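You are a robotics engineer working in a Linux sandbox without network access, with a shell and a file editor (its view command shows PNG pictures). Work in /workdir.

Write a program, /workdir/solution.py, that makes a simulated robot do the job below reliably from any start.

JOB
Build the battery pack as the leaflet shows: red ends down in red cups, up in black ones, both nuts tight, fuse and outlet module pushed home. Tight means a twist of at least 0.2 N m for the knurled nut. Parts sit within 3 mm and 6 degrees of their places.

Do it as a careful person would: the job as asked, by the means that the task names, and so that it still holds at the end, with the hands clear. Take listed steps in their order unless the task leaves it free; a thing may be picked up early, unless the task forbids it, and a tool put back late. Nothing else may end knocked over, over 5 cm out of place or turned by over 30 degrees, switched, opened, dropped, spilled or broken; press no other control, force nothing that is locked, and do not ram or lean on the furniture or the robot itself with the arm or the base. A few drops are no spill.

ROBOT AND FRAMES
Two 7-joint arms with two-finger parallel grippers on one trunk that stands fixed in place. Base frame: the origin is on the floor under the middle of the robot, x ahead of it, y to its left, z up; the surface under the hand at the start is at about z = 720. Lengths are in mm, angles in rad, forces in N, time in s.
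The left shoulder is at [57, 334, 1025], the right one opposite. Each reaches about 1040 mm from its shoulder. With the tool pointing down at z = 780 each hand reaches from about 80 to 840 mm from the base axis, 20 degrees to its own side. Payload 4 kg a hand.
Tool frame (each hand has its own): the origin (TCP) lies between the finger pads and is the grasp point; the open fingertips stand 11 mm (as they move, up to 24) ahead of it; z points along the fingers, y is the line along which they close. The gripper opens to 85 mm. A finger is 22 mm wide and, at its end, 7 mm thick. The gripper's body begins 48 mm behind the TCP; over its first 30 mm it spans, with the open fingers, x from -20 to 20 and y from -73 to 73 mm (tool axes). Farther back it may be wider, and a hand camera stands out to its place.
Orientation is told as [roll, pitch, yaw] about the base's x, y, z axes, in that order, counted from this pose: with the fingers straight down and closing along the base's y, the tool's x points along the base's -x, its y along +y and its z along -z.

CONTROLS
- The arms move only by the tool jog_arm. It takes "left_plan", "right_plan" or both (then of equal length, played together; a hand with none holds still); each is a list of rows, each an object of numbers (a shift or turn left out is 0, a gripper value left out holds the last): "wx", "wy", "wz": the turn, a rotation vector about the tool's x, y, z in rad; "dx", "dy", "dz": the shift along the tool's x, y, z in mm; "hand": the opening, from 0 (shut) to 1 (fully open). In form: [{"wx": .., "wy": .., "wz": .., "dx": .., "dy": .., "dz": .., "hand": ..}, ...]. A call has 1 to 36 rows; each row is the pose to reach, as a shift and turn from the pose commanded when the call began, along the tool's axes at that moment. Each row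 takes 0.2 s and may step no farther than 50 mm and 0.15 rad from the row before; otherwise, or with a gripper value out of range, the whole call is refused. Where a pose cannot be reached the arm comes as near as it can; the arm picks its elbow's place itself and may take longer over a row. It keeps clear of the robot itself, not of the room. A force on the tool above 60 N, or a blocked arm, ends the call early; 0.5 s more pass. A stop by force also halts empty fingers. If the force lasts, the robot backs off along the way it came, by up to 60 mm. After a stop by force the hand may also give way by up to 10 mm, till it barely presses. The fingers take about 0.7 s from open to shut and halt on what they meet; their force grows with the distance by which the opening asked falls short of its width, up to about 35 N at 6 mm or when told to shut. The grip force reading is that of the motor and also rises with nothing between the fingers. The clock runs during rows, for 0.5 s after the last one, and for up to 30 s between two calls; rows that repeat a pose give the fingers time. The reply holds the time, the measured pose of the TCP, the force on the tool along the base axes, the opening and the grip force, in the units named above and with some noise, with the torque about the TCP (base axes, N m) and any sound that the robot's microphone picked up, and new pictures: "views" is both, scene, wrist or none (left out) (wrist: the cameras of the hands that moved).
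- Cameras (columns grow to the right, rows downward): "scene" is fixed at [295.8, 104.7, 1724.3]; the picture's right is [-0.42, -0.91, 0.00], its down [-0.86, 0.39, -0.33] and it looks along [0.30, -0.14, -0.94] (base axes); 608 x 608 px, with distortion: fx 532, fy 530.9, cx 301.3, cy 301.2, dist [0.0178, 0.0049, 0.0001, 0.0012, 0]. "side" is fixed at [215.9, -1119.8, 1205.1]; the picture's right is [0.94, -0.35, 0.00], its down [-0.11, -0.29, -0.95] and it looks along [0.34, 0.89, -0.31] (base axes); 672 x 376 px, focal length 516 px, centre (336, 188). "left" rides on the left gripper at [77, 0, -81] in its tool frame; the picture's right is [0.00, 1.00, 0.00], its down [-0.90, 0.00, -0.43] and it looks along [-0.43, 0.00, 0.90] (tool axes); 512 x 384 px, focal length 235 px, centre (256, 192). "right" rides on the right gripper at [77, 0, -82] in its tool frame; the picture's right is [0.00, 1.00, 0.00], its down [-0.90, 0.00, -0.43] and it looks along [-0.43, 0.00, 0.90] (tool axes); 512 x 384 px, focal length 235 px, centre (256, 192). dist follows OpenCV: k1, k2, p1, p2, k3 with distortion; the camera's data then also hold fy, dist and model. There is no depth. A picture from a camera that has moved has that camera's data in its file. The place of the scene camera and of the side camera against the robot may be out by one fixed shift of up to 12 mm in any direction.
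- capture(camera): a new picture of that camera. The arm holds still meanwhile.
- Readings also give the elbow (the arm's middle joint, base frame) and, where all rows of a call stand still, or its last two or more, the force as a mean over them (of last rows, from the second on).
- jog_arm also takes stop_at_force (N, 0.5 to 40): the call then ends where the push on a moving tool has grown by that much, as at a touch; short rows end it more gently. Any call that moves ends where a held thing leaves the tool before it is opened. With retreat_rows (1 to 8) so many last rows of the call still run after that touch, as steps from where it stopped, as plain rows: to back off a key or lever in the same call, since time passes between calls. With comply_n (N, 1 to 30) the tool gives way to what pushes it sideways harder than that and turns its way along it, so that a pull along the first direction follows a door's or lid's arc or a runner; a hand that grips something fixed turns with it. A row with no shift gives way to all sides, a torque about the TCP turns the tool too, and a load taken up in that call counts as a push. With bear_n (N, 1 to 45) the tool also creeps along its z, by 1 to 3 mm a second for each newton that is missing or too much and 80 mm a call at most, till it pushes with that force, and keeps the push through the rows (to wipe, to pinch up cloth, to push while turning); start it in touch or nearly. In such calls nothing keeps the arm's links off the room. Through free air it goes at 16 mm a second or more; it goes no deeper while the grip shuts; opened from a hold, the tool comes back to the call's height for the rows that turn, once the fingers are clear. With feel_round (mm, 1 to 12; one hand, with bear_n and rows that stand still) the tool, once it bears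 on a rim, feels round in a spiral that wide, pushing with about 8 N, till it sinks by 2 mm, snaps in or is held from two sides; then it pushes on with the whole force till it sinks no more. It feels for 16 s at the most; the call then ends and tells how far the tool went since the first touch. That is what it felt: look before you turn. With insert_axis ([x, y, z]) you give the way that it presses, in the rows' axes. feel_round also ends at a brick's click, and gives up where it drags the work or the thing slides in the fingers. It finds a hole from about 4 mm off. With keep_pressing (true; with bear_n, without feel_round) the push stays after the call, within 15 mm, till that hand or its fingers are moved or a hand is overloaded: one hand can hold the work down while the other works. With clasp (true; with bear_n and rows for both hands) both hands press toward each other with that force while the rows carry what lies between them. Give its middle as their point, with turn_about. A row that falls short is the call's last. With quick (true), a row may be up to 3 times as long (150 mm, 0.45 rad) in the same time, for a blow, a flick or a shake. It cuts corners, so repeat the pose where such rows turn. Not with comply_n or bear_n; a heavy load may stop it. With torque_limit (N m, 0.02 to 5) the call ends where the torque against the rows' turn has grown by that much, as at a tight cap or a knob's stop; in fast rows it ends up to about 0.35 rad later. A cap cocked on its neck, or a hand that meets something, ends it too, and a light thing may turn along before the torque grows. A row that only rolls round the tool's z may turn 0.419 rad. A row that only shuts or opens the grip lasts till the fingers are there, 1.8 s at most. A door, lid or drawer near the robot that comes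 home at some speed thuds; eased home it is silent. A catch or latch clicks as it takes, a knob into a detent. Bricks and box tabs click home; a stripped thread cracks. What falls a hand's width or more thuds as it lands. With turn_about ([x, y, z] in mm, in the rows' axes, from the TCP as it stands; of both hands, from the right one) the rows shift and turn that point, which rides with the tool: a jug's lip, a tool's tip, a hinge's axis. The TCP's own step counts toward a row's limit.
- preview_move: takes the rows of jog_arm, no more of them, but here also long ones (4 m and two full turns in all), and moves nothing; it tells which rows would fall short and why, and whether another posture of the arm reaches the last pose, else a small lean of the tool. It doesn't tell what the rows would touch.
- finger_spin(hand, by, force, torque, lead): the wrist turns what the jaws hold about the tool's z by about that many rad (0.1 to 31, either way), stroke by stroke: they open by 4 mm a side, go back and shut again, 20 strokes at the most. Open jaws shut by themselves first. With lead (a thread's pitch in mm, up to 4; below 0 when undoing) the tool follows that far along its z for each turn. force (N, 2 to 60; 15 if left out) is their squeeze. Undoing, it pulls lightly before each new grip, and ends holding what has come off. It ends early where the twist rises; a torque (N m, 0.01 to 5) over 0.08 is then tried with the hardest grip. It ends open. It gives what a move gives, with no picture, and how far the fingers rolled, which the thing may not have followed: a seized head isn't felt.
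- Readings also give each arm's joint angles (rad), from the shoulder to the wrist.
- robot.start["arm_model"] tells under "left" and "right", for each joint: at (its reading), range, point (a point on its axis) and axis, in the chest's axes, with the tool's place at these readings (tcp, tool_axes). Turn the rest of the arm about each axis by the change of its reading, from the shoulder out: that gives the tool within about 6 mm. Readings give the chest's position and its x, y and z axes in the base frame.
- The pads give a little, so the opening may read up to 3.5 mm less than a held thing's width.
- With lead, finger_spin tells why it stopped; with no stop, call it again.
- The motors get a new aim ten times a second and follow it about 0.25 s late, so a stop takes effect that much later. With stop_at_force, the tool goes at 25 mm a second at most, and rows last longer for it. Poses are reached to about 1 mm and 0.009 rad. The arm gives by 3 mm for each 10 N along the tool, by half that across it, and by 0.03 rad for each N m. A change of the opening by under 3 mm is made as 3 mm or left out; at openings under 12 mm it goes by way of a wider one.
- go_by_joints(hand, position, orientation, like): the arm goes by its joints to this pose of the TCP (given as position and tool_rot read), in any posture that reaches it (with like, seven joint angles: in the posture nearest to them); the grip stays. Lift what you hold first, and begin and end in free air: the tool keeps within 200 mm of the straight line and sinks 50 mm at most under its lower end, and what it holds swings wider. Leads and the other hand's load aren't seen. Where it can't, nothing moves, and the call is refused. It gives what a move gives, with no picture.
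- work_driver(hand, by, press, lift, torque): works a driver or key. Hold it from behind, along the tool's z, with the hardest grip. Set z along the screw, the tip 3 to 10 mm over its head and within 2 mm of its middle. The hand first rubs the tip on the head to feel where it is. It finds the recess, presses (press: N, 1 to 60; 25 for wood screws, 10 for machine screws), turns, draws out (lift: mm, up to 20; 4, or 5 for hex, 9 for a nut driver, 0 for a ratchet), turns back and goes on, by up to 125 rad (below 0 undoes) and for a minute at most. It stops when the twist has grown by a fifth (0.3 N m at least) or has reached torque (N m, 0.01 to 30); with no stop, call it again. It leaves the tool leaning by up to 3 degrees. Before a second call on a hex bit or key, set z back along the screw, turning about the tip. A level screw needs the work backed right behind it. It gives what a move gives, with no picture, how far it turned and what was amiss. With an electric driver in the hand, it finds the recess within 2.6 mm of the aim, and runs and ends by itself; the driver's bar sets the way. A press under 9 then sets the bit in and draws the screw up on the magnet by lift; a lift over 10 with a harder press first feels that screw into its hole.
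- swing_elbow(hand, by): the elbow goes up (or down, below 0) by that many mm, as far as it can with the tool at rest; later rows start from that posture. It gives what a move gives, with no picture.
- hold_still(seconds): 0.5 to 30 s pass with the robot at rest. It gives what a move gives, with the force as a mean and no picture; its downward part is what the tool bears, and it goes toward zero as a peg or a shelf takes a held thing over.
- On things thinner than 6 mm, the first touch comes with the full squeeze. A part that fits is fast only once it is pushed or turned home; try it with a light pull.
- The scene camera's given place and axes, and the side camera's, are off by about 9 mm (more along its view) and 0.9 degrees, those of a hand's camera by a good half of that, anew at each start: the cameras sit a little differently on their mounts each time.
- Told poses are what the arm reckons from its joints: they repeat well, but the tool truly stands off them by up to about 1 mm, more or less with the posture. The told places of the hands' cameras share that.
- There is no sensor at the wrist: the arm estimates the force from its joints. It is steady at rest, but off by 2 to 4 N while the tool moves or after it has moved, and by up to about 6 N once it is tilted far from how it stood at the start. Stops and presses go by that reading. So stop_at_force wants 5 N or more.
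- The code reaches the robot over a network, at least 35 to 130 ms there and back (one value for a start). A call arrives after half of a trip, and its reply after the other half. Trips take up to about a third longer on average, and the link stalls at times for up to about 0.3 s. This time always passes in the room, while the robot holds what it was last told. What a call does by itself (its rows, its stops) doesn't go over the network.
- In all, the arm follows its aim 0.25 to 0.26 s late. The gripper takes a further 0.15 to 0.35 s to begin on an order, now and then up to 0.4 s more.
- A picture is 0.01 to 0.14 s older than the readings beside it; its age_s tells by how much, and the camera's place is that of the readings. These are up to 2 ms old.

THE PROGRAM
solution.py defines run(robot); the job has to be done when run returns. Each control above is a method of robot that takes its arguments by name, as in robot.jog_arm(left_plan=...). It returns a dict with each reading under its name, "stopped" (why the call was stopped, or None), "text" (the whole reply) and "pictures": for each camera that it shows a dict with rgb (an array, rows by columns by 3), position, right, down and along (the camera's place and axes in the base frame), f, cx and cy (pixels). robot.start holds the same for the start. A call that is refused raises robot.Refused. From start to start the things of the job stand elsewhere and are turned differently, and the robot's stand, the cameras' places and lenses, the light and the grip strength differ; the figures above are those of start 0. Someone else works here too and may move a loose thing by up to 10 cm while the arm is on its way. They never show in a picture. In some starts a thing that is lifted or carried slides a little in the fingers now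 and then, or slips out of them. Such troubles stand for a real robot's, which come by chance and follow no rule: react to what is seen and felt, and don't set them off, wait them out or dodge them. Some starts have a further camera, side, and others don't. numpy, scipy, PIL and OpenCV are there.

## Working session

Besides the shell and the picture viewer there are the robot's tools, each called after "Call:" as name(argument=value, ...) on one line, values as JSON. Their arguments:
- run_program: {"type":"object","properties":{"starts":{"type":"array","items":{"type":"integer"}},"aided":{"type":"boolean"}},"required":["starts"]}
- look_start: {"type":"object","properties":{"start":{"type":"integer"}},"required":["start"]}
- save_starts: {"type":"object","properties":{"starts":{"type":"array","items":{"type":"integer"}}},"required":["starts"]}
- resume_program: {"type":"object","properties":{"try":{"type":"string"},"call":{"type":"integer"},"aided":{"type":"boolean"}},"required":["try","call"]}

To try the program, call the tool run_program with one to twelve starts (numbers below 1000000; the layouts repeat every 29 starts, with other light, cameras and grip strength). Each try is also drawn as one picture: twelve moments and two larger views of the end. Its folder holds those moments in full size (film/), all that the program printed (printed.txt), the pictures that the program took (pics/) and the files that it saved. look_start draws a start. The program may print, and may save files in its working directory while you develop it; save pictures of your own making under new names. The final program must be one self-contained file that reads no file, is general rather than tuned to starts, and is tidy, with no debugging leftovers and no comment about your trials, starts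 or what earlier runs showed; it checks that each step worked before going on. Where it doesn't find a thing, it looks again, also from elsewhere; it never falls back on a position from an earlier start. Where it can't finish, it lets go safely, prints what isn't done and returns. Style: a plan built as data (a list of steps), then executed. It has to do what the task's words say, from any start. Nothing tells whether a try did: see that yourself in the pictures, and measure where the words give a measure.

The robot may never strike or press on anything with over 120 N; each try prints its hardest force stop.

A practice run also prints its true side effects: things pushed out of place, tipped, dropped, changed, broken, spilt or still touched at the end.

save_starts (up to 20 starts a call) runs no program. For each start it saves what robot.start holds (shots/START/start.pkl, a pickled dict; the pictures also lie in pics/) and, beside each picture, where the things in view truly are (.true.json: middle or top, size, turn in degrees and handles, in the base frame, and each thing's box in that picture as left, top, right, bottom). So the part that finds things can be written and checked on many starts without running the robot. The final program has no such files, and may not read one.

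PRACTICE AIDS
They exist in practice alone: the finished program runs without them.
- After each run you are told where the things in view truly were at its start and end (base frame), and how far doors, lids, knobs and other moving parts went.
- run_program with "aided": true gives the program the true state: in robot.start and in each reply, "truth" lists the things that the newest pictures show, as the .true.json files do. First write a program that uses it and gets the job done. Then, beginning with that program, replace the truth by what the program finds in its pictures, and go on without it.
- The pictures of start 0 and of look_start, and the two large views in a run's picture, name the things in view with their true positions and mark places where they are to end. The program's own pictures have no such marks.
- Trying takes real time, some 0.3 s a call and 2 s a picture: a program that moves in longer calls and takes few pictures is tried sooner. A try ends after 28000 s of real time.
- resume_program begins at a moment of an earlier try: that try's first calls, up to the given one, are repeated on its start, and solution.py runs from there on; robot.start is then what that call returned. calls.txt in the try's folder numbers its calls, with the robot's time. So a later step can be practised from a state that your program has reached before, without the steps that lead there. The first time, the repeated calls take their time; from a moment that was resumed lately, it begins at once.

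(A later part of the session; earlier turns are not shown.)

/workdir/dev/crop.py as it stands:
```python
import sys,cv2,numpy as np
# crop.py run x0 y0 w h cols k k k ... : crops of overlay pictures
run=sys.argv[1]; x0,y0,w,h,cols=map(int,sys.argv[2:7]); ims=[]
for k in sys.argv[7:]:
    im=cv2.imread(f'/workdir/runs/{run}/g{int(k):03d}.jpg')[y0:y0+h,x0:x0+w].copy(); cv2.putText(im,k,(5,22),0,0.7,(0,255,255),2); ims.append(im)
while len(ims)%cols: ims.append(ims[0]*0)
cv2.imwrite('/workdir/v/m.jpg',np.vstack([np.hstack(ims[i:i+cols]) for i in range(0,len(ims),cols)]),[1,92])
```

```bash
cd /workdir; sed -n '445,470p;607,632p' runs/024_start81/log.txt | cut -c1-200; echo; sed -n '568,640p' runs/024_start118/log.txt | grep -v "quick\|swing" | cut -c1-200; echo;  sed -n '695,728p' runs/024_start117/log.txt | cut -c1-200
```

```text
STEP nut 1 t503 call 340
 MOVE fetch right cost 3.2 [ 535.  -208.   759.8] z [ 0.1   0.03 -0.99] y [ 0.25 -0.97  0.  ] 26.0 0.3s
   #342 t506.6 jog_arm {'quick': True} R [ 535.3 -207.9  786.2] r9 e[ 0.2  0.1 -0.6]/0.17 F[ 0.8  0.6 -0.8] o46.0 q7 0.2 E[ 318 -245 1346]
   v98 follow nut merit 0.74 moved [0.39 0.09 0.  ] 0.07 err [-0.   -0.   -0.02]
   #344 t508.6 jog_arm {'stop_at_force': 10} R [ 535.8 -208.2  759.5] r4 e[ 0.4 -0.3 -0.3]/0.20 F[ 0.   0.9 -0.5] o46.0
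   #345 t510.0 jog_arm  R [ 535.9 -208.2  760.5] r1 e[ 0.5 -0.3  0.7]/0.20 F[ 0.2  0.9 -0.9] o25.2
 MOVE deliver right cost 2.5 [719.9 -12.1 856. ] z [ 0.09  0.05 -0.99] y [ 0.49 -0.87 -0.  ] None 0.0s
   #347 t513.6 jog_arm {'quick': True} R [720.3 -12.4 880.3] r11 e[ 0.4 -0.3  0.7]/0.14 F[-0.6  0.1 -1. ] o25.2 q7 0.1 E[ 407 -160 1191]
   v99 load nut merit 0.81 off [-0.74  0.07 -0.3  -0.2 ] far 0.85 [-0.12  0.05 -1.24 -0.31]
   v99 follow base merit 0.53 moved [-0.07 -1.29  0.  ] 0.55 err [ 0.31 -0.02 -1.28]
   #349 t515.5 jog_arm {'stop_at_force': 10} R [719.2 -13.  866.8] r4 e[-0.3  0.1  0.3]/0.41 F[ 0.1  0.5 -0.7] o25.2
   v100 load nut merit 0.77 off [-0.71  0.   -0.28 -0.12] far 0.82 [ 0.05  0.07 -1.45  0.05]
   v100 follow base merit 0.54 moved [-0.38 -0.13  0.  ] 0.13 err [ 0.3   0.02 -1.18]
   miss 0.16 [-0.15  0.27 12.19 -0.29 -0.3   0.21]
   #351 t517.8 jog_arm {'stop_at_force': 7.0} R [720.6 -12.1 866.6] r9 e[ 1.4  0.9 17.6]/0.51 F[-0.4  0.3 -0.9] o25.2
      > touch
   sink h 12.0 drift [1.4 0.9]
   #352 t526.2 jog_arm {'bear_n': 8, 'feel_round': 3, 'insert_axis': [-0.12, -0.0, 0.99]} R [715.2 -10.9 853.9] r1 e[ -5.4   1.2 -12.7]/1.61 F[-4.5  0.6  0.8] o25.2
      > stopped in row 1 (right hand): it sank and bears again, or is held from two sides {'the right tool went since the first touch': [-3.6, 1.8, -0.2]} 
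   #353 t527.4 jog_arm {'stop_at_force': 7.0} R [715.  -10.9 853.8] r3 e[-0.2 -0.   4.8]/0.21 F[-5.6  0.2  5.1] o25.2
   #354 t528.3 jog_arm  R [715.  -10.9 853.8] r1 e[0. 0. 1.]/0.08 F[-4.1  0.9  1.4] o25.2
   sink h -0.8 drift [-0.2 -0. ]
   #355 t529.9 jog_arm  R [714.9 -10.9 853.7] r1 e[-0.1  0.   0.5]/0.09 F[ 0.2  1.5 -0.7] o40.0
   #356 t531.1 jog_arm  R [716.7 -11.1 894.3] r3 e[ 1.7 -0.2 -0.9]/0.40 F[ 0.9  0.4 -2. ] o40.0
   v101 follow base merit 0.47 moved [-6.37  2.79  0.  ] 1.94 err [ 0.41 -0.   -1.27]
   v101 bears nut True share 1.00 [0.85 0.97] [717. -10. 835.]
 MOVE fetch right cost 0.0 [ 571.8 -373.6  756.9] z [-0.  0. -1.] y [-0. -1. -0.] 26.0 0.2s
   #472 t957.9 jog_arm {'quick': True} R [ 571.3 -372.8  785.3] r5 e[-0.4  0.8 -0.7]/0.22 F[ 0.2  0.4 -0.8] o46.0 q7 0.1 E[ 355 -365 1323]
   v119 follow nut merit 0.68 moved [ 0.52 -0.38  0.  ] 1.16 err [-0.01 -0.01  0.03]
   #474 t960.0 jog_arm {'stop_at_force': 10} R [ 572.7 -374.   756.8] r5 e[ 0.3  0.  -0.2]/0.21 F[ 0.3  1.3 -0.5] o46.0
   #475 t961.7 jog_arm  R [ 572.8 -374.   757.2] r1 e[0.4 0.  0.2]/0.21 F[ 0.3  1.4 -0.3] o26.0
 MOVE deliver right cost 0.0 [ 711.3 -165.   852.7] z [ 0.  0. -1.] y [ 0.22 -0.97 -0.  ] None 0.0s
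   #477 t965.2 jog_arm {'quick': True} L [449.1 469.9 979. ] r10 e[-0.7 -0.2 -0.6]/0.18 F[1.4 0.7 0. ] o85.2 q7 1.2 E[ 242  261 1398] R [ 712.  -164.4  875.5] r10 e[ 0.6  0.6 -0.2]/0.24 F[-0.2  0.1 -1
   v120 load nut merit 0.83 off [ 0.2  -0.02  0.07 -0.04] 
   v120 follow base merit 0.62 moved [0.55 0.56 0.  ] 0.08 err [-0.02  0.01 -0.77]
   #479 t967.4 jog_arm {'stop_at_force': 10} R [ 711.4 -164.5  863.7] r4 e[-0.2 -0.  -0.3]/0.30 F[-1.  1. -2.] o26.0
   v121 load nut merit 0.84 off [ 0.2  -0.03  0.07 -0.04] 
   v121 follow base merit 0.63 moved [-0.43 -0.15  0.  ] 0.02 err [ 0.  -0.  -0.9]
   miss 0.18 [ 0.23  0.13 11.87 -0.05  0.25  0.14]
   #481 t969.9 jog_arm {'stop_at_force': 7.0} R [ 711.9 -164.2  860.1] r9 e[ 0.5  0.3 13.9]/0.00 F[-0.4  0.2 -1.7] o26.0
      > touch
   sink h 8.3 drift [0.5 0.3]
   #482 t978.9 jog_arm {'bear_n': 8, 'feel_round': 3, 'insert_axis': [0.0, 0.0, 1.0]} R [ 709.1 -168.1  852.7] r1 e[-2.8 -3.9 -7.4]/1.96 F[ 1.8  1.7 -3.5] o26.0
      > stopped in row 1 (right hand): it sank and bears again, or is held from two sides {'the right tool went since the first touch': [-2.6, -2.9, 0.3]} 
   #483 t980.7 jog_arm {'stop_at_force': 7.0} R [ 710.1 -168.2  851.9] r4 e[ 1.  -0.1  5.7]/0.29 F[ 1.7  1.4 -2.8] o26.0
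      > touch
   sink h 0.1 drift [ 1.  -0.1]
   #484 t982.0 jog_arm  R [ 707.5 -167.5  852.1] r1 e[-2.6  0.7  0.2]/0.00 F[ 0.2  1.5 -2.2] o39.6
   #485 t983.3 jog_arm  R [ 707.7 -167.6  894.1] r3 e[-2.4  0.6  0.2]/0.31 F[ 0.5  1.9 -0.2] o39.6
   v122 follow base merit 0.60 moved [ 6.03 -3.41  0.  ] 4.36 err [ 0.05  0.04 -0.95]
   v122 bears nut True share 1.00 [0.76 0.94] [ 711. -168.  835.]
   #488 t986.7 jog_arm {'quick': True} R [ 709.4 -167.6  876.1] r2 e[-1.5  0.3 -0.8]/0.28 F[ 0.4  1.2 -0.6] o39.6 q7 -0.0 E[ 413 -254 1241]

STEP nut 2 t858 call 495
 MOVE fetch right cost 5.7 [ 784.5 -133.5  765.3] z [ 0.22  0.06 -0.97] y [-0.17 -0.98 -0.1 ] 26.0 0.5s
   v144 follow nut merit 0.75 moved [-0.19  0.54  0.  ] 2.24 err [ 0.05 -0.01 -0.1 ]
   #499 t865.8 jog_arm {'stop_at_force': 10} R [ 784.5 -133.   765. ] r6 e[ 0.2 -0.  -0.2]/0.32 F[-0.5 -0.6  2.2] o46.4
   #500 t868.0 jog_arm  R [ 784.4 -133.3  765.1] r1 e[ 0.1 -0.3 -0.1]/0.21 F[-0.8 -0.9  2. ] o26.0
 MOVE park right cost 3.3 [516.4 -82.6 765.3] z [ 0.16  0.12 -0.98] y [ 0.58 -0.82  0.  ] None 0.5s
   v145 load nut merit 0.50 off [0.26 0.04 0.07 0.03] far 0.66 [ -3.01   0.27   6.46 -17.53]
!! nut 2: the nut may have slid in the fingers
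   #504 t873.7 jog_arm  R [515.6 -82.5 831.1] r3 e[-0.7 -0.2  0.1]/0.07 F[-0.1 -0.1  0.5] o26.0
   v148 EXAM nut merit 0.53 off [ 0.12 -0.34 -0.1   0.13] far 0.52 [ 0.38 -0.19 -0.42  2.38]
 MOVE park right cost 3.3 [595.8 -61.8 765.2] z [ 0.19  0.07 -0.98] y [ 0.35 -0.94 -0.  ] None 0.5s
   v149 load nut merit 0.52 off [0.01 0.05 0.01 0.02] 
   #524 t893.8 jog_arm  R [594.7 -62.  770.6] r1 e[-1.1 -0.2 -0.6]/0.33 F[ 0.9 -1.1  0.3] o26.0
   #525 t895.7 jog_arm {'stop_at_force': 7.0} R [596.1 -61.4 765.6] r6 e[0.7 0.5 6. ]/0.16 F[-0.2 -0.9  1.4] o26.0
      > touch
   sink h 0.4 drift [1.4 0.6]
   #526 t896.9 jog_arm  R [595.4 -62.1 765.9] r1 e[-0.7 -0.7  0.3]/0.00 F[0.4 0.1 1.1] o39.9
   #527 t898.2 jog_arm  R [595.  -61.7 807.7] r3 e[-1.1 -0.3  0.1]/0.00 F[-0.4  0.4  0.8] o39.9
   v150 follow nut merit 0.90 moved [-0.43 -1.52  0.  ] 2.35 err [-0.04 -0.01  0.04]
 MOVE fetch right cost 0.3 [600.2 -61.2 756.9] z [ 0.  0. -1.] y [ 0.74 -0.68  0.  ] 26.0 0.2s
   v151 follow nut merit 0.69 moved [-0.23  0.36  0.  ] 2.28 err [-0.    0.01  0.04]
   #532 t902.4 jog_arm {'stop_at_force': 10} R [599.7 -60.6 756.8] r5 e[-0.3  0.2 -0.2]/0.18 F[0.8 0.6 1. ] o46.0
   #533 t904.3 jog_arm  R [599.8 -60.5 757.1] r1 e[-0.2  0.3  0.1]/0.18 F[0.7 0.6 1.1] o26.0
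 MOVE deliver right cost 0.1 [ 720.7 -116.4  852.6] z [ 0.  0. -1.] y [ 0.25 -0.97  0.  ] None 0.0s
   v152 load nut merit 0.83 off [-0.48  0.02 -0.19 -0.16] 
   v152 follow base merit 0.60 moved [-0.33  1.14  0.  ] 0.08 err [ 0.    0.02 -0.9 ]
   #537 t909.3 jog_arm {'stop_at_force': 10} R [ 720.2 -114.6  863. ] r4 e[-0.5  0.5 -0.5]/0.38 F[ 0.4 -0.5  0.9] o26.0
   v153 load nut merit 0.83 off [-0.49  0.   -0.19 -0.15] 
   v153 follow base merit 0.65 moved [-0.06  0.4  -0.  ] 0.04 err [ 0.01  0.01 -0.55]
   miss 0.35 [-0.48  0.14 11.18 -0.09 -0.36  0.06]
   #539 t911.8 jog_arm {'stop_at_force': 7.0} R [ 720.3 -114.9  858. ] r9 e[ 0.1 -0.3 11.8]/0.00 F[-0.3 -0.7  1.1] o26.0
      > touch
   sink h 6.2 drift [ 0.1 -0.3]
   #540 t925.6 jog_arm {'bear_n': 8, 'feel_round': 3, 'insert_axis': [-0.01, -0.0, 1.0]} R [ 717.  -124.1  849.5] r1 e[-3.3 -9.2 -8.5]/0.97 F[6.5 2.1 7.8] o25.2
      >  {'the right tool went since the first touch': [-3.3, -8.3, -1.4]} 
   #541 t926.7 jog_arm {'stop_at_force': 7.0} R [ 717.3 -124.3  849.3] r2 e[ 0.3 -0.2  3.1]/0.56 F[ 7.2  1.9 11. ] o25.2
   #542 t927.5 jog_arm  R [ 717.2 -124.4  849.3] r1 e[-0.1 -0.1  1. ]/0.27 F[7.1 3.1 8.7] o25.2
   sink h -2.5 drift [ 0.2 -0.3]
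   #543 t929.2 jog_arm  R [ 717.4 -124.3  849.3] r1 e[0.1 0.  0.6]/0.20 F[ 0.5 -1.  -0.2] o39.9
   #544 t930.4 jog_arm  R [ 713.  -127.7  881.8] r3 e[-4.3 -3.4 -8.9]/1.19 F[ 0.9 -0.9 -0.4] o39.9
   v154 follow base merit 0.09 moved [ 6.08 -6.18  0.  ] 1.40 err [-0.   -0.   -0.09]
!! nut 2: the base is not where it was
   #546 t932.3 jog_arm  R [ 713.3 -128.5  930.5] r3 e[ 0.3 -0.8 -1.3]/0.08 F[ 0.4 -0.1  0. ] o39.9
STOCK missing [] fuse[ 549 -235  740]/90 outl[ 893 -235  735]/180
   v167 follow base merit 0.60 moved [-0.01  0.27  0.  ] 0.10 err [ 0.    0.01 -0.7 ]
   #575 t976.6 jog_arm  R [ 719.4 -124.2  865.8] r3 e[ 0.1 -0.3 -0.4]/0.23 F[ 0.  -0.2  1.9] o37.6
   v168 follow base merit 0.58 moved [-0.1   0.01  0.  ] 0.00 err [ 0.    0.01 -0.87]
   GAUGE 5.75 base [737.09 -47.54 732.    -0.     0.   -13.18]
   #577 t978.5 jog_arm {'stop_at_force': 10} R [ 719.  -123.4  852.1] r4 e[-0.3  0.5 -0.6]/0.25 F[ 1.3 -0.4  0.5] o37.6

STEP nut 2 t1055 call 572
 MOVE fetch right cost 0.0 [ 531.4 -314.3  756.9] z [ 0. -0. -1.] y [-0. -1. -0.] 26.0 0.2s
   #574 t1058.7 jog_arm {'quick': True} R [ 530.8 -314.4  785.8] r9 e[-0.5 -0.2 -0.1]/0.30 F[-0.1  1.2 -2.2] o46.5 q7 0.0 E[ 337 -313 1341]
   v148 follow nut merit 0.66 moved [0.25 0.34 0.  ] 0.40 err [-0.    0.01  0.1 ]
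   #576 t1061.0 jog_arm {'stop_at_force': 10} R [ 531.8 -313.3  757. ] r5 e[ 0.1  0.6 -0. ]/0.16 F[ 1.2 -0.7 -0.8] o46.5
   #577 t1062.4 jog_arm  R [ 531.6 -313.2  756.8] r1 e[-0.1  0.7 -0.2]/0.16 F[ 1.  -0.7 -0.7] o26.1
 MOVE deliver right cost 0.0 [ 720.9 -167.2  852.2] z [ 0.  0. -1.] y [ 0.25 -0.97 -0.  ] None 0.0s
   #579 t1065.7 jog_arm {'quick': True} R [ 721.3 -166.4  876.2] r10 e[0.4 0.8 0.9]/0.17 F[-0.8  0.6 -1.5] o25.2 q7 0.0 E[ 419 -243 1227]
   v149 load nut merit 0.83 off [-0.43  0.01 -0.18 -0.2 ] 
   v149 follow base merit 0.53 moved [-0.64  0.42  0.  ] 0.40 err [ 0.01  0.02 -1.23]
   #581 t1067.8 jog_arm {'stop_at_force': 10} R [ 719.5 -166.   862.7] r4 e[-0.6  0.7 -0.1]/0.24 F[-1.   1.  -2.8] o25.2
   v150 load nut merit 0.81 off [-0.4   0.   -0.17 -0.19] far 0.85 [ 0.31  0.   -1.26 -0.48]
   v150 follow base merit 0.59 moved [-0.25  0.14  0.  ] 0.02 err [ 0.02 -0.   -1.13]
   miss 0.66 [-0.25  0.54 11.8   0.16 -0.09 -0.14]
   #583 t1069.8 jog_arm  R [ 719.8 -167.8  863.3] r3 e[ 0.1 -1.3  0.4]/0.23 F[ 0.2 -1.7 -2.1] o25.2
   v151 load nut merit 0.80 off [-0.41  0.02 -0.18 -0.18] 
   v151 follow base merit 0.58 moved [ 0.12 -0.11  0.  ] 0.05 err [ 0.02 -0.01 -1.21]
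   miss 1.11 [-0.14 -1.16 12.49  0.17 -0.1  -0.19]
   #585 t1071.7 jog_arm  R [ 719.8 -165.8  862.7] r3 e[-0.1  0.8 -0.1]/0.60 F[-1.3 -0.3 -2.4] o25.2
   v152 load nut merit 0.76 off [-0.41 -0.01 -0.18 -0.2 ] far 0.80 [ 0.32  0.   -1.27 -0.44]
   v152 follow base merit 0.57 moved [0.01 0.18 0.  ] 0.01 err [ 0.01  0.03 -1.15]
   miss 0.51 [-0.16  0.66 11.83 -0.51 -0.02  0.31]
   #587 t1074.3 jog_arm {'stop_at_force': 7.0} R [ 720.2 -166.3  859. ] r9 e[ 0.4 -0.5 13.7]/0.11 F[-1.4 -1.2 -1.2] o25.2
      > touch
   sink h 8.1 drift [ 0.4 -0.5]
   #588 t1092.3 jog_arm {'bear_n': 8, 'feel_round': 3, 'insert_axis': [-0.0, -0.01, 1.0]} R [ 718.7 -168.6  849.9] r1 e[-1.5 -2.3 -9.1]/2.38 F[-5.4 -3.5 10.5] o25.2
      >  {'the right tool went since the first touch': [-0.8, -1.5, -1.0]} 
   #589 t1093.6 jog_arm {'stop_at_force': 7.0} R [ 718.7 -168.6  849.9] r3 e[0.  0.  4.6]/0.47 F[-5.8 -4.6 14.9] o25.2
   #590 t1094.5 jog_arm  R [ 718.7 -168.6  849.9] r1 e[-0.  0.  1.]/0.11 F[-4.2 -4.2 11.3] o25.2
   sink h -1.0 drift [0. 0.]
   #591 t1096.2 jog_arm  R [ 718.7 -168.5  849.9] r1 e[0.  0.1 0.6]/0.07 F[-1.4 -2.1  1.9] o39.9
   #592 t1097.5 jog_arm  R [ 717.7 -167.5  883.8] r3 e[-1.   1.1 -7.5]/0.54 F[-0.7 -0.3 -2.6] o39.9
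   v153 follow base merit 0.54 moved [ 2.7  -1.93  0.  ] 2.56 err [ 0.01  0.05 -1.08]
   v153 bears nut True share 1.00 [0.7  0.91] [ 719. -169.  835.]
```

```bash
cd /workdir; cat src/60_routes.py src/45_relief.py
```

```text
# ---------------------------------------------------------------------------
# Routes: by which grasps, and through which hands, a part gets to its seat.
# ---------------------------------------------------------------------------

LEANS = (0, 2, 4, 6, 8, 12, 16, 22, 30, 38, 45)
MEETING_POINTS = grid((520, 590), (-100, 0, 100), (900, 950))
STANDOFF = 70.0
RESERVE = 5.0
PUSH_LENGTHS = (42, 18)
PUSH_ATTITUDES = np.array([facing(heading, tilt) @ turn(Z, roll) for tilt in (0, 14, 28, 42, 56)
                           for heading in range(0, 360 if tilt else 90, 30) for roll in range(0, 360, 90)])

Move = namedtuple("Move", "cost kind arm tool width thing taking", defaults=(None,) * 6)
NO_MOVE = Move(np.inf)


def pinches(shape):
    """The pairs of faces by which a part can be pinched: a frame between them (y across), their size, and a cost."""
    low, high = shape.handle.bounds()
    middle, (length, width, height) = pose((low + high) / 2), high - low
    if shape.fold == ROUND:
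        yield middle, (1, width, height), 0
    else:
        yield middle, (length, width, height), 0
        yield middle @ turn(Z, 90), (width, length, height), 0
    ends = np.outer([shape.low[2] + 0.3, shape.high[2] - 0.3], Z)
    if len(shape.rests) > 1 and shape.body.distance(ends).max() < 0:
        yield pose(ends.mean(0)) @ turn(X, 90), (5, shape.high[2] - shape.low[2], 5), 2.5


@functools.cache
def grasps_of(shape):
    """The ways to hold a part: tool poses in its own frame, the widths that they shut on, and their costs."""
    is_round, found = shape.fold == ROUND, []
    pitches = {(side + sense * lean) % 360: lean for side in range(0, 360, 90) for lean in LEANS for sense in (1, -1)}
    for frame, (length, width, height), price in pinches(shape):
        if width > 70:
            continue
        face = grid(spaced(-length / 2, length / 2, 1), [0], spaced(-height / 2, height / 2, 0.5))
        full, tip, hand = min(length, 22) * min(height, 17) * 2, fingertip(width), Solids(gripper(width + 1))
        if is_round and height > 40:
            places = grid(np.array([-1, -0.55, 0, 0.55, 1]) * (height / 2 - 9), [0], [2.5, 4.5, 6.5, 9.5])
        else:
            places = grid([0], [0] if is_round and not price else [-9, -4.5, 0, 4.5, 9], [-2.7, -1, 0.5, 2, 3.5, 5, 8])
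        for (pitch, lean), (anchor, offset, depth) in itertools.product(pitches.items(), places):
            if is_round and pitch > (8 if price else 180):
                continue
            tool = shift(z=anchor) @ turn(Y, pitch) @ DOWN @ shift(offset, 0, depth - tip)
            across, _, along = apply(inv(tool), face).T
            touching = (np.abs(across) < 10.5) & (along < tip - 0.5)
            bite = tip - along[touching].min(initial=tip)
            if touching.sum() < (0.8 if price else 0.2) * full or bite > 30:
                continue
            if hand.distance(apply(inv(frame @ tool), shape.hull), 1).min() > 0.3:
                firm = min(touching.sum() / full, 1) * min(0.4 + bite / 10, 1)
                lever = abs(anchor * np.sin(np.radians(pitch))) / 50 + abs(offset) / 12
                cost = price + 3 * (1 - firm) + lean / 25 + lever + ramp(bite, 19, 45)
                found += [(frame @ tool @ turn(Z, roll), round(width, 1), cost) for roll in (0, 180)]
    return tuple(np.array(column) for column in zip(*found))


def settled(shape, place):
    """The same pose, but for a lying round part spun so that its y axis is level."""
    if shape.fold != ROUND or abs(place[2, 2]) > 0.8:
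        return place
    return place @ turn(Z, np.degrees(np.arctan2(place[2, 1], place[2, 0])))


def squared(shape, held, width):
    """The pose in the tool frame that a part takes when the pads shut on it."""
    endwise = abs(held[1, 2]) > 0.7
    across = unit(held[1, :3] * [1, 1, 0]) if shape.fold == ROUND and not endwise else np.round(held[1, :3])
    held = about(fingertip(width) * Z, aligning(held[:3, :3] @ across, Y)) @ held
    return shift(y=-apply(held, shape.middle if endwise else shape.handle.centres[0])[1]) @ held


def apart(takings, given, taken):
    """Whether hands at some poses in another's frame face it, and their pads keep apart while they shut on those widths."""
    axes, half = takings[..., :3, :3], np.array([11, 7.5, 19])
    clear, along_ours, along_theirs = axes[..., 2, 2] < 0.15, half + np.abs(axes) @ half, half + half @ np.abs(axes)
    for sides in itertools.product((1, -1), repeat=2):
        ours, theirs = (np.outer(side * (width / 2 + half[1]), Y) + np.outer(fingertip(width) - half[2], Z)
                        for side, width in zip(sides, (given, taken)))
        offset = takings[..., :3, 3] + np.einsum("...ij,...j->...i", axes, theirs) - ours
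        gaps = np.maximum(np.abs(offset) - along_ours, np.abs(np.einsum("...ij,...i->...j", axes, offset)) - along_theirs)
        clear &= gaps.max(-1) > 2.5
    return clear


def least(costs, most):
    """The indices of the lowest finite costs."""
    return np.argsort(costs, axis=None)[:min(np.isfinite(costs).sum(), most)]


def free_spots(body, scene, shape):
    """Two spots on the mat that have room for a part, and that both hands reach easily."""
    points = apply(scene.mat.pose, grid(either_way(140, 20), either_way(360, 20), [MAT_THICKNESS + 5]))
    room = Solids(scene.solids()[1:]).distance(points, 150) - norm((shape.high - shape.low)[:2]) / 2
    farthest = np.max([norm(points - arm.shoulder, axis=1) for arm in body.arms], 0)
    scores, spots = 3 * np.minimum(room, 55) - np.maximum(farthest, 690) - 1000 * (room < 12), []
    for _ in range(2):
        spots.append(points[scores.argmax()])
        scores[norm(points - spots[-1], axis=1) < 70] = -np.inf
    return spots


class Router:
    """Finds the next move toward one seat. Costs are kept as arrays over all grasps; a part in a hand adds its own."""

    def __init__(self, body, scene, step, seat, failures):
        self.body, self.scene, self.shape, self.relief = body, scene, step.shape, Relief(scene.solids())
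        self.failures, self.twins = failures, step.shape.twins[::1 + len(step.shape.twins) // 12]
        self.grasps, self.widths, self.costs = grasps_of(step.shape)
        self.holder = body.holder
        if self.holder:
            self.grasps = np.concatenate([self.grasps, [inv(self.holder.load.pose)]])
            self.widths, self.costs = np.append(self.widths, self.holder.width), np.append(self.costs, np.inf)
        self.known, self.endings = {}, {}
        for arm in body.arms:
            costs, tools = self.holds(arm, seat, self.relief, step.entry + 5)
            lean = np.degrees(np.arccos(np.clip(-tools[:, 2, 2], -1, 1)))
            self.endings[arm] = np.where(lean < step.most_lean, costs + 3 * (lean / step.most_lean) ** 2, np.inf), tools

    def dread(self, arm, poses):
        """What each pose costs for being much like those in which moves of that arm have failed."""
        count = sum((norm(poses[..., :3, 3] - failed[:3, 3], axis=-1) < 20) & ((poses * failed)[..., :3, :3].sum((-1, -2)) > 2.7)
                    for which, failed in self.failures if which is arm)
        return count ** 2 / 2

    def holds(self, arm, place, relief, rise=25):
        """For each grasp: what it costs an arm to hold the part by it at a place and `rise` above, and its tool pose.

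        Grasps that are still to be made have to leave some reach and room to spare.
        """
        tools = (settled(self.shape, place) @ self.shape.twins)[None] @ self.grasps[:, None]
        costs = np.full(tools.shape[:2], np.inf)
        steep, made = tools[..., 2, 2] < -0.5, np.broadcast_to(np.isinf(self.costs)[:, None], costs.shape)
        costs[steep] = np.maximum(*(arm.strain(shift(z=z) @ tools[steep], RESERVE * ~made[steep]) for z in (0, rise)))
        for width in np.unique(self.widths):
            live = np.isfinite(costs) & (self.widths == width)[:, None]
            eased = tools[live] + np.multiply.outer(made[live], shift(z=1.5) - np.eye(4))
            costs[live] += relief.crowding(eased, width) + 4 * np.abs(eased[:, 2, 1])
        costs += self.dread(arm, tools)
        best = np.arange(len(costs)), costs.argmin(1)
        return costs[best], tools[best]

    def remembered(self, arm, place):
        key = arm, place.tobytes()
            self.known[key] = self.holds(arm, place, self.relief)

    def seating(self, arm, costs):
        """Straight to the seat. Like the other ways, it returns the grasp to use and the move to make with it."""
        more, tools = self.endings[arm]
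        best = (costs + more).argmin()
        return best, Move(costs[best] + more[best], "deliver", arm, tools[best])

    def passing(self, arm, costs):
        """Through the other hand."""
        offers = self.costs + self.endings[self.body.other(arm)][0]
        gives, takes = least(costs, 300), least(offers, 300)
        totals = costs[gives, None] + offers[takes]
        for row, give in zip(totals, gives):
            if (arm, give) not in self.known:
                takings = (inv(self.grasps[give]) @ self.twins)[:, None] @ self.grasps[takes]
                self.known[arm, give] = apart(takings, self.widths[give], self.widths[takes]).any(0)
            row[~self.known[arm, give]] = np.inf
        for pair in least(totals, 30):
            give, take = gives[pair // len(takes)], takes[pair % len(takes)]
            if (arm, give, take) not in self.known:
                self.known[arm, give, take] = self.meeting(arm, give, take)
            move = self.known[arm, give, take]
            if np.isfinite(move.cost):
                return give, move._replace(cost=totals.flat[pair] + move.cost / 2 + 2)
        return 0, NO_MOVE

    def meeting(self, giver, give, take):
        """Where two hands had best meet, to pass the part from one grasp to another."""
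        taker, giving, best = self.body.other(giver), self.grasps[give], NO_MOVE
        hand, points = Solids(gripper(self.widths[give] + 12)), np.vstack(hand_points(round(self.widths[take] + 16)))
        rolls = np.array([pose(point) @ turn(Y, roll) for point in MEETING_POINTS for roll in range(0, 360, 20)])
        takings = self.twins @ self.grasps[take]
        for taking in takings[apart(inv(giving) @ takings, self.widths[give], self.widths[[take]])]:
            relative = inv(giving) @ taking
            if self.dread(giver, relative) > 1 or hand.distance(apply(relative, points), 3).min() < 2.5:
                continue
            places = rolls @ aligning(giving[:3, 2] - taking[:3, 2], -giver.side * Y) @ pose(-self.shape.middle)
            costs = sum(np.maximum(arm.strain(places @ grasp), arm.strain(places @ grasp @ shift(z=-STANDOFF)))
                        for arm, grasp in ((giver, giving), (taker, taking))) + (places[:, 2, 3] - 850) / 500
            for i in np.argsort(costs)[:min((costs < best.cost).sum(), 12)]:
                tools = places[i] @ np.array([giving, taking, giving @ shift(z=-STANDOFF), taking @ shift(z=-STANDOFF)])
                if self.relief.excess(tools, points, 16).max() < -30:
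                    best = Move(costs[i], "hand_over", giver, tools[0], self.widths[take], None, relative)
                    break
        return best

    def parking(self, arm, costs, rests=None, hopeful=False):
        """By way of a free spot, on which the part is stood or laid; if `hopeful`, even with no route from there."""
        best = 0, NO_MOVE
        rests = rests or [rest for rest in self.shape.rests[:1 + (self.shape.fold == ROUND)] if abs(rest[2, 2]) > 0.5]
        for (x, y, _), rest in itertools.product(free_spots(self.body, self.scene, self.shape), rests):
            for yaw in self.shape.yaws(rest, 45):
                place = self.shape.resting(rest, x, y, yaw, TABLE_HEIGHT + MAT_THICKNESS)
                more, tools = self.remembered(arm, place)
                grasp = (costs + more).argmin()
                cost = costs[grasp] + more[grasp] + 3
                if cost < best[1].cost:
                    cost += min(self.onward(place), 30 if hopeful else np.inf)
                    if cost < best[1].cost:
                        best = grasp, Move(cost, "park", arm, tools[grasp])
        return best

    def laying(self, arm, costs):
        return self.parking(arm, costs, self.shape.rests, True)

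    def onward(self, place):
        """The cost of going on from a parking place."""
        key = place.tobytes()
            starts = [(arm, self.costs + self.remembered(arm, place)[0]) for arm in self.body.arms]
            self.known[key] = self.cheapest(starts, (self.seating, self.passing))[2].cost

    @staticmethod
    def cheapest(starts, ways):
        """The best start, grasp and move. A more roundabout way is tried only while the best one is dear."""
        best = 0, 0, NO_MOVE
        for rank, way in enumerate(ways):
            for i, (arm, costs) in enumerate(starts):
                if costs.min() + (0, 3.5, 5, 12)[rank] < best[2].cost:
                    best = min(best, (i, *way(arm, costs)), key=lambda option: option[2].cost)
        return best

    def next_move(self, things):
        """What to do next with the part in hand, or else with one of some loose things. Strays on the pack come first."""
        ways = self.seating, self.passing, self.parking, self.laying
        strays = [thing for thing in things if self.scene.over_pack(thing)]
        if self.holder:
            return self.cheapest([(self.holder, np.where(np.isinf(self.costs), 0, np.inf))], ways[2 * bool(strays):])[2]
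        best, things = NO_MOVE, strays or things
        for skews in ([(0, 0)], [(0, 20), (0, -20), (13, 0), (13, 20), (13, -20)]):
            picks = [self.pick(arm, thing, *skew) for thing in things for arm in self.body.arms for skew in skews]
            i, grasp, move = self.cheapest([(arm, costs) for arm, _, costs, _ in picks], ways)
            if move.cost < best.cost:
                arm, thing, _, tools = picks[i]
                best = Move(move.cost, "fetch", arm, tools[grasp], self.widths[grasp], thing)
            if best.cost < np.inf:
                return best
        return min((self.pushing(thing) for thing in things), key=lambda move: move.cost)

    def pick(self, arm, thing, tip, yaw):
        """The costs and tool poses of picking a thing up; with a tip or a yaw, the fingers are to turn it so far."""
        skew = about(thing.middle, turn(np.cross(thing.middle - arm.shoulder, Z), tip) @ turn(Z, yaw))
        costs, tools = self.holds(arm, skew @ thing.pose, Relief(self.scene.solids(thing)))
        return arm, thing, self.costs + costs + tip / 10 + abs(yaw) / 20, tools

    def pushing(self, thing):
        """For a thing that no grasp has room for: a push with shut fingertips, toward open mat."""
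        hull, own, others = apply(thing.pose, thing.shape.hull), Solids(thing.solids), Solids(self.scene.solids(thing))
        hull, relief = hull[hull[:, 2] > hull[:, 2].min() + 2.5], Relief(others.items)
        sides, best = Solids(others.items[1:]), NO_MOVE
        for heading, length in itertools.product(range(0, 360, 20), PUSH_LENGTHS):
            way = turn(Z, heading)[:3, 0]
            ahead = [others.distance(hull + share * length * way).min() for share in (0, 0.3, 0.6, 1)]
            floors = self.scene.floor(thing.middle + np.outer([0, length, length + 70], way))
            if min(ahead) < min(ahead[0], 0) - 1.5 or floors[0] != floors[1] or not floors[2]:
                continue
            farthest = min(norm(thing.middle + length * way - arm.shoulder) for arm in self.body.arms)
            cost = 20 - sides.distance(hull + length * way, 60).mean() / 4 + max(farthest - 780, 0) / 8
            spots = hull - 2.5 * way
            spots = spots[(own.distance(spots) > 1.1) & (np.abs((spots - thing.middle) @ np.cross(Z, way)) < 3 + thing.shape.radius / 6)]
            if cost < best.cost and len(spots):
                move = self.pushing_along(spots[::1 + len(spots) // 25], way, length, own, relief)
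                best = min(best, move._replace(cost=cost + move.cost, thing=thing), key=lambda option: option.cost)
        return best

    def pushing_along(self, spots, way, length, own, relief):
        """The best pose from which to push some way, with the lowest corner of the fingertips at one of some spots."""
        corners = grid([-11, 0, 11], [-7.5, 0, 7.5], [fingertip(0)]) @ PUSH_ATTITUDES[:, :3, :3].transpose(0, 2, 1)
        leading = np.array([rows[rows @ (way - Z) > (rows @ (way - Z)).max() - 1].mean(0) for rows in corners])
        tools = np.repeat(PUSH_ATTITUDES, len(spots), 0)
        tools[:, :3, 3] = (spots - leading[:, None]).reshape(-1, 3)
        (fingers, body), best = hand_points(0), NO_MOVE
        costs = np.array([arm.strain(tools, RESERVE) + arm.strain(pose(length * way + 30 * Z) @ tools, RESERVE) + self.dread(arm, tools)
                          for arm in self.body.arms]) / 2 + 2 * (1 + tools[:, 2, 2])
        for share, (points, margin, below) in itertools.product((0, 1, 0.5), ((fingers, 1, 1), (body, 5, 4))):
            live = np.flatnonzero(np.isfinite(costs).any(0))
            costs[:, live[relief.excess(pose(share * length * way) @ tools[live], points, margin) > -below]] = np.inf
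        for which, i in zip(*np.unravel_index(least(costs, 400), costs.shape)):
            points = apply(tools[i], fingers)
            if min(own.distance(points + z * Z, 3).min() for z in (0, 5, 12)) > 0.7:
                depth = -min(own.distance(points + far * way, 3).min() for far in (6, 9))
                cost = costs[which, i] + 3 * max(3 - depth, 0)
                if cost < best.cost and depth > 0.7:
                    best = Move(cost, "push", self.body.arms[which], tools[i], 0, None, pose(length * way))
        return best


# ---------------------------------------------------------------------------
# Room for the hand: the scene as a map of heights.
# ---------------------------------------------------------------------------

@functools.cache
def hand_points(opening):
    """Points on the fingers and on the rest of a hand, in its tool frame."""
    solids = gripper(opening)
    fingers = [solid_hull(solid, 6) for solid in solids[:2]] + [solid_hull(solid, 10) for solid in solids[2:6]]
    return np.vstack(fingers), np.vstack([solid_hull(solid, 15 if i < 5 else 24) for i, solid in enumerate(solids[6:])])


class Relief:
    """The heights of some solids over the table, on a grid of 1 mm."""

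    LOW, SIZE = np.array([360, -780]), (800, 1560)

    def __init__(self, solids):
        self.layers, hulls = {}, [solid_hull(solid, 4 if solid.round else 1000) for solid in solids]
        self.patches = sorted(
            ((float(hull[:, 2].max()), cv2.convexHull((8 * (hull[:, :2] - self.LOW)[:, ::-1]).round().astype(np.int32)))
             for hull in hulls), key=lambda patch: patch[0])

    def heights(self, points, margin):
        """The greatest height within `margin` of each point."""
        if margin not in self.layers:
            layer = self.layers[margin] = np.full(self.SIZE, TABLE_HEIGHT, np.float32)
            for top, outline in self.patches:
                cv2.fillConvexPoly(layer, outline, top, shift=3)
                if margin:
                    cv2.polylines(layer, [outline], True, top, 2 * margin, shift=3)
        x, y = (np.clip(points[..., i] - (self.LOW[i] - 0.5), 0, self.SIZE[i] - 1).astype(np.int32) for i in (0, 1))
        return self.layers[margin][x, y]

    def excess(self, poses, points, margin):
        """How far each pose would have to rise for the points that it carries to clear the relief by `margin` sideways."""
        rises = []
        for some in batches(poses.astype(np.float32), 300):
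            world = points.astype(np.float32) @ some[:, :3, :3].transpose(0, 2, 1) + some[:, None, :3, 3]
            rises.append((self.heights(world, margin) - world[..., 2]).max(1))
        return np.concatenate(rises)

    def crowding(self, tools, width):
        """What it costs to stand at each tool pose and shut on, or open from, that width: infinite without room."""
        shut, ajar, wide = (hand_points(round(width + more)) for more in (0, 6, 12))
        costs = np.zeros(len(tools))
        for points, margin, gap_below, price in (
            (ajar[0], 1, 1.0, np.inf), (shut[0], 0, 1.0, np.inf), (wide[1], 6, 5, np.inf),
            (ajar[0], 3, 0.5, 1.0), (wide[0], 4, 0.5, 0.7), (wide[1], 16, 12, 0.7),
        ):
            live = np.flatnonzero(np.isfinite(costs))
            costs[live[self.excess(tools[live], points, margin) > -gap_below]] += price
        return costs

    def slack(self, tool, width, most):
        """How much wider than a width the fingers can open there."""
        roomy = (more for more in range(most, 6, -2) if self.excess(tool[None], hand_points(round(width + more))[0], 3)[0] < 0)
        return next(roomy, 6)
```

```bash
cd /workdir; for s in 81 82 83 84 85 86 108 117 118; do echo == $s; sed -n '/^STEP fuse/,/^STEP outlet/p' runs/024_start$s/log.txt | grep "MOVE\|load\|EXAM\|sink h\|!!\|went since" | sed 's/ cost.* z / z /; s/stopped in row.*{//' | cut -c1-110; done; python dev/crop.py 024_start80 300 330 420 420 3 141 142 143
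```

```text
== 81
 MOVE fetch right z [ 0.46 -0.2  -0.87] y [-0.4  -0.92  0.  ] 21.8 0.3s
 MOVE park right z [-0.19  0.46 -0.87] y [ 0.92  0.38 -0.  ] None 7.3s
   v128 load fuse merit 0.44 off [ 0.72 -0.04  0.17  0.29] far 0.48 [ 2.8  -0.02 -1.16 -4.57]
   sink h 0.1 drift [ 0.4 -0.3]
 MOVE fetch left z [ 0.3  -0.64 -0.71] y [-0.91 -0.42 -0.  ] 21.8 0.8s
 MOVE deliver left z [ 0.7  -0.08 -0.71] y [0.12 0.99 0.  ] None 0.0s
   v131 load fuse merit 0.73 off [ 0.13  0.19  0.04 -0.07] 
   v132 load fuse merit 0.63 off [ 0.07  0.19  0.04 -0.09] far 0.66 [-0.33  0.27  0.69 -3.41]
   sink h 5.4 drift [0.3 0.2]
   sink h -0.0 drift [0.5 0.3]
   sink h 0.7 drift [-0.2 -0.7]
   sink h 0.6 drift [-0.   0.1]
== 82
 MOVE fetch left z [ 0.  0. -1.] y [ 0.47 -0.88 -0.  ] 21.8 0.8s
 MOVE hand_over left z [-0.25 -0.71 -0.66] y [-0.77 -0.26  0.58] 16.0 0.0s
   v135 load fuse merit 0.60 off [0.32 0.07 0.08 0.16] far 0.80 [-0.36  0.04  2.31 -3.87]
!! fuse: the fuse may have slid in the fingers
   v138 EXAM fuse merit 0.62 off [ 0.49  0.04  0.31 -0.28] far 0.62 [ 0.1  -0.02  1.06 -0.51]
 MOVE hand_over left z [-0.25 -0.71 -0.66] y [-0.77 -0.26  0.58] 16.0 0.0s
   v139 load fuse merit 0.34 off [-0.03  0.03 -0.01 -0.02] far 0.80 [-1.84  0.1   7.22  3.93]
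!! fuse: the fuse may have slid in the fingers
   v142 EXAM fuse merit 0.23 off [-0.18 -0.05  0.08  0.  ] far 0.59 [-0.16  0.04  3.6  -0.42]
 MOVE hand_over left z [ 0.52 -0.71 -0.48] y [-0.43  0.26 -0.86] 16.0 0.0s
   v143 load fuse merit 0.61 off [ 0.05 -0.15  0.03  0.08] far 0.74 [-2.69  0.18  4.53  3.34]
 MOVE deliver right z [ 0.01  0.37 -0.93] y [ 1.   -0.03  0.  ] None 0.0s
   v146 load fuse merit 0.23 off [ 0.09 -0.    0.02  0.03] far 0.85 [ 3.11  0.   -0.99 -4.11]
!! fuse: the fuse may have slid in the fingers
   v149 EXAM fuse merit 0.52 off [-0.19  0.01  0.15 -0.51] far 0.69 [ 0.76  0.14  1.72 -1.81]
 MOVE deliver right z [ 0.01  0.4  -0.92] y [ 1.   -0.03  0.  ] None 0.0s
   v150 load fuse merit 0.79 off [ 0.01  0.   -0.   -0.06] far 0.85 [ 1.01  0.   -0.43 -2.7 ]
   v151 load fuse merit 0.67 off [-0.02 -0.   -0.02 -0.07] far 0.81 [ 2.33  0.   -2.63 -2.92]
   v152 load fuse merit 0.80 off [-0.01 -0.   -0.01 -0.06] far 0.84 [ 1.    0.   -0.48 -2.65]
   v153 load fuse merit 0.80 off [-0.03 -0.   -0.02 -0.06] far 0.85 [ 1.21  0.   -1.09 -1.81]
   sink h 8.9 drift [0.3 0.4]
   sink h -0.4 drift [-0.2 -0.2]
   sink h 1.1 drift [-0.6  0.5]
   sink h 0.7 drift [-0.2 -0. ]
== 83
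 MOVE fetch right z [ 0.1   0.01 -0.99] y [ 0.08 -1.    0.  ] 21.8 7.5s
 MOVE park right z [-0.04  0.1  -0.99] y [0.92 0.38 0.  ] None 7.6s
   v132 load fuse merit 0.58 off [0.01 0.03 0.   0.01] far 0.63 [-2.88 -0.01  3.72  2.37]
   sink h -0.4 drift [0.8 0.1]
 MOVE fetch left z [ 0.27 -0.65 -0.71] y [-0.93 -0.38 -0.  ] 21.8 0.9s
 MOVE deliver left z [ 0.71 -0.05 -0.71] y [0.07 1.   0.  ] None 0.0s
   v135 load fuse merit 0.70 off [ 0.09 -0.04  0.01  0.17] far 0.75 [-0.59 -0.04  0.39  4.51]
   v136 load fuse merit 0.66 off [ 0.01  0.05 -0.    0.11] far 0.73 [-0.85  0.06  0.8   4.12]
   sink h 15.8 drift [-0.9 -0.3]
      > 'the left tool went since the first touch': [-0.3, 0.2, -6.5]} 
   sink h 6.1 drift [-0. -0.]
   sink h 0.4 drift [ 0.3 -0.3]
   sink h 1.4 drift [-0.3 -0.1]
   sink h 1.4 drift [-0.2 -0.3]
== 84
 MOVE fetch right z [ 0. -0. -1.] y [-0.33 -0.94  0.  ] 21.8 0.5s
 MOVE hand_over right z [-0.25  0.71 -0.66] y [ 0.77 -0.26 -0.58] 16.0 0.0s
   v134 load fuse merit 0.66 off [-0.24 -0.2  -0.08 -0.16] far 0.82 [ 0.19 -0.21 -1.05 -3.88]
!! fuse: the fuse may have slid in the fingers
   v137 EXAM fuse merit 0.57 off [-0.17 -0.03 -0.16 -0.01] far 0.58 [ 0.12 -0.07 -0.82 -0.69]
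 MOVE hand_over right z [-0.25  0.71 -0.66] y [ 0.77 -0.26 -0.58] 16.0 0.0s
   v138 load fuse merit 0.65 off [-0.14 -0.2  -0.04 -0.17] far 0.81 [-0.02 -0.19 -0.43 -3.65]
 MOVE deliver left z [ 0.   -0.38 -0.93] y [-1.   -0.01  0.  ] None 0.0s
   v141 load fuse merit 0.61 off [ 0.   -0.   -0.02 -0.01] far 0.80 [-0.27  0.   -1.04  3.16]
!! fuse: the fuse may have slid in the fingers
   v144 EXAM fuse merit 0.56 off [ 0.18  0.09 -0.13 -0.11] far 0.60 [ 1.03  0.12 -0.83 -1.37]
 MOVE deliver left z [ 0.   -0.38 -0.93] y [-1.   -0.01  0.  ] None 0.0s
   v145 load fuse merit 0.57 off [-0.01  0.   -0.02 -0.06] far 0.76 [ 0.05  0.   -1.57  2.87]
   v146 load fuse merit 0.61 off [-0.04  0.   -0.03 -0.04] far 0.76 [ 0.33 -0.   -2.    2.95]
   v147 load fuse merit 0.61 off [-0.02  0.   -0.02 -0.06] far 0.76 [ 0.42  0.   -2.01  2.69]
   v148 load fuse merit 0.64 off [-0.01  0.   -0.02 -0.07] far 0.77 [-1.11  0.    0.2   2.49]
   v149 load fuse merit 0.62 off [-0.02  0.   -0.02 -0.07] far 0.77 [-1.05  0.   -0.01  2.68]
   sink h 13.1 drift [0.3 0.5]
      > 'the left tool went since the first touch': [-0.1, -0.2, -6.6]} 
   sink h 3.7 drift [ 0.  -0.1]
   sink h -1.6 drift [-0.5 -0.1]
   sink h 0.8 drift [-0.3  0.6]
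   sink h 0.7 drift [1.2 0.7]
== 85
 MOVE fetch right z [ 0.83 -0.25 -0.5 ] y [-0.29 -0.96  0.  ] 21.8 0.2s
 MOVE deliver right z [ 0.5  -0.   -0.87] y [ 0.  1. -0.] None 0.0s
   v125 load fuse merit 0.73 off [ 0.26 -0.02  0.11  0.01] far 0.77 [-0.98 -0.15  2.17 -1.77]
   v126 load fuse merit 0.63 off [ 0.31 -0.03  0.13 -0.01] far 0.75 [-7.31 -0.01  8.66  8.38]
   v127 load fuse merit 0.68 off [ 0.29  0.02  0.12 -0.  ] far 0.71 [-2.85 -0.14  4.4  -1.34]
   v128 load fuse merit 0.63 off [ 0.33  0.03  0.13 -0.  ] far 0.71 [-2.89 -0.1   4.45 -1.47]
   sink h 16.1 drift [-0.8 -0.2]
      > 'the right tool went since the first touch': [-1.5, 0.1, -9.7]} 
   sink h 6.4 drift [-0.2  0. ]
   sink h -0.1 drift [1.2 0.2]
   sink h 0.0 drift [ 0.3 -0.3]
   sink h 0.1 drift [ 0.5 -0.3]
== 86
 MOVE fetch right z [ 0.35  0.61 -0.71] y [ 0.87 -0.5  -0.  ] 21.8 0.1s
 MOVE deliver right z [ 0.71  0.01 -0.71] y [-0.02  1.   -0.  ] None 0.0s
   v141 load fuse merit 0.70 off [ 0.28 -0.13  0.09  0.06] far 0.73 [-3.23 -0.14  5.38  0.06]
   v142 load fuse merit 0.67 off [ 0.32 -0.12  0.12  0.04] far 0.73 [-3.47 -0.18  5.65  0.28]
   sink h 10.0 drift [-0.1  0.1]
   sink h 0.3 drift [ 0.2 -0.2]
   sink h 1.0 drift [ 0.2 -0.1]
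   sink h 0.7 drift [-0.1  0.2]
== 108
 MOVE fetch right z [ 0.  0. -1.] y [ 0.97 -0.24  0.  ] 21.8 0.4s
 MOVE park right z [-0.  0. -1.] y [ 0.92  0.38 -0.  ] None 7.3s
   v133 load fuse merit 0.78 off [-0.12 -0.02 -0.05 -0.13] 
   sink h -0.3 drift [-0.2 -0.4]
 MOVE fetch left z [ 0.33 -0.8  -0.5 ] y [-0.92 -0.39 -0.  ] 21.8 0.5s
 MOVE deliver left z [ 0.49 -0.01 -0.87] y [0.02 1.   0.  ] None 0.0s
   v136 load fuse merit 0.73 off [ 0.52 -0.01  0.15  0.1 ] 
   v137 load fuse merit 0.60 off [0.47 0.09 0.15 0.1 ] 
   v138 load fuse merit 0.63 off [0.4  0.04 0.13 0.07] 
   v139 load fuse merit 0.58 off [ 0.46 -0.02  0.15  0.09] 
   sink h 11.9 drift [ 0.3 -0.2]
      > 'the left tool went since the first touch': [-0.2, 0.1, -5.9]} 
   sink h 5.5 drift [0. 0.]
   sink h -0.2 drift [-0.  -0.3]
   sink h 0.4 drift [-0.3 -0.2]
   sink h 0.1 drift [-0.1 -0. ]
== 117
 MOVE fetch right z [ 0.3   0.22 -0.93] y [ 0.59 -0.81 -0.  ] 21.8 7.8s
 MOVE park right z [ 0.35  0.14 -0.93] y [ 0.38 -0.92 -0.  ] None 7.6s
   v159 load fuse merit 0.56 off [0.21 0.09 0.07 0.12] 
   sink h 2.0 drift [0.5 0.4]
 MOVE fetch right z [ 0.65  0.27 -0.71] y [ 0.38 -0.92 -0.  ] 21.8 0.5s
 MOVE deliver right z [ 0.7  -0.04 -0.71] y [0.05 1.   0.  ] None 0.0s
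   v162 load fuse merit 0.67 off [0.22 0.15 0.07 0.  ] 
   v163 load fuse merit 0.58 off [ 0.22  0.13  0.07 -0.03] far 0.78 [-6.45  0.33 10.38  1.22]
!! fuse: the fuse may have slid in the fingers
   v166 EXAM fuse merit 0.51 off [ 0.05  0.19 -0.01 -0.01] far 0.53 [ 0.35  0.14 -0.39 -0.66]
 MOVE deliver right z [ 0.7  -0.04 -0.71] y [0.06 1.   0.  ] None 0.0s
   v167 load fuse merit 0.65 off [ 0.19 -0.04  0.07 -0.06] 
   v168 load fuse merit 0.59 off [ 0.19 -0.04  0.07 -0.05] 
   sink h 16.5 drift [ 0.1 -0.1]
      > 'the right tool went since the first touch': [-1.1, 0.1, -10.4]} 
   sink h 5.7 drift [-0. -0.]
   sink h 0.0 drift [0.7 0.4]
   sink h 1.4 drift [-0.5  0.2]
   sink h 1.2 drift [-0.8 -0.1]
== 118
 MOVE fetch left z [ 0.04 -0.27 -0.96] y [-0.99 -0.14 -0.  ] 21.8 7.7s
 MOVE park left z [ 0.11 -0.25 -0.96] y [-0.92 -0.38  0.  ] None 6.8s
   v172 load fuse merit 0.65 off [ 0.03 -0.06 -0.02 -0.08] 
   sink h -0.1 drift [ 0.2 -0.7]
 MOVE fetch left z [ 0.28 -0.65 -0.71] y [-0.92 -0.39 -0.  ] 21.8 0.9s
 MOVE deliver left z [ 0.69 -0.16 -0.71] y [ 0.23  0.97 -0.  ] None 0.0s
   v175 load fuse merit 0.82 off [0.15 0.06 0.06 0.  ] 
   v176 load fuse merit 0.77 off [ 0.09  0.04  0.05 -0.03] 
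   v177 load fuse merit 0.76 off [ 0.1   0.04  0.05 -0.04] 
   sink h 5.4 drift [-0.1 -0.2]
   sink h -0.3 drift [0.4 0.2]
   sink h 1.3 drift [ 0.4 -0.2]
   sink h 1.1 drift [-0.1  0.1]
```

View /workdir/dev/v/m.jpg

```text
The path /workdir/dev/v/m.jpg does not exist. Please provide a valid path.
```

```bash
cd /workdir; cat dev/crop.py; ls v | head -3; ls -la v/m.jpg
```

```text
import sys,cv2,numpy as np
# crop.py run x0 y0 w h cols k k k ... : crops of overlay pictures
run=sys.argv[1]; x0,y0,w,h,cols=map(int,sys.argv[2:7]); ims=[]
for k in sys.argv[7:]:
    im=cv2.imread(f'/workdir/runs/{run}/g{int(k):03d}.jpg')[y0:y0+h,x0:x0+w].copy(); cv2.putText(im,k,(5,22),0,0.7,(0,255,255),2); ims.append(im)
while len(ims)%cols: ims.append(ims[0]*0)
cv2.imwrite('/workdir/v/m.jpg',np.vstack([np.hstack(ims[i:i+cols]) for i in range(0,len(ims),cols)]),[1,92])
a.png
b.png
m.jpg
-rw-r--r-- 1 agent agent 115665 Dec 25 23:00 v/m.jpg
```

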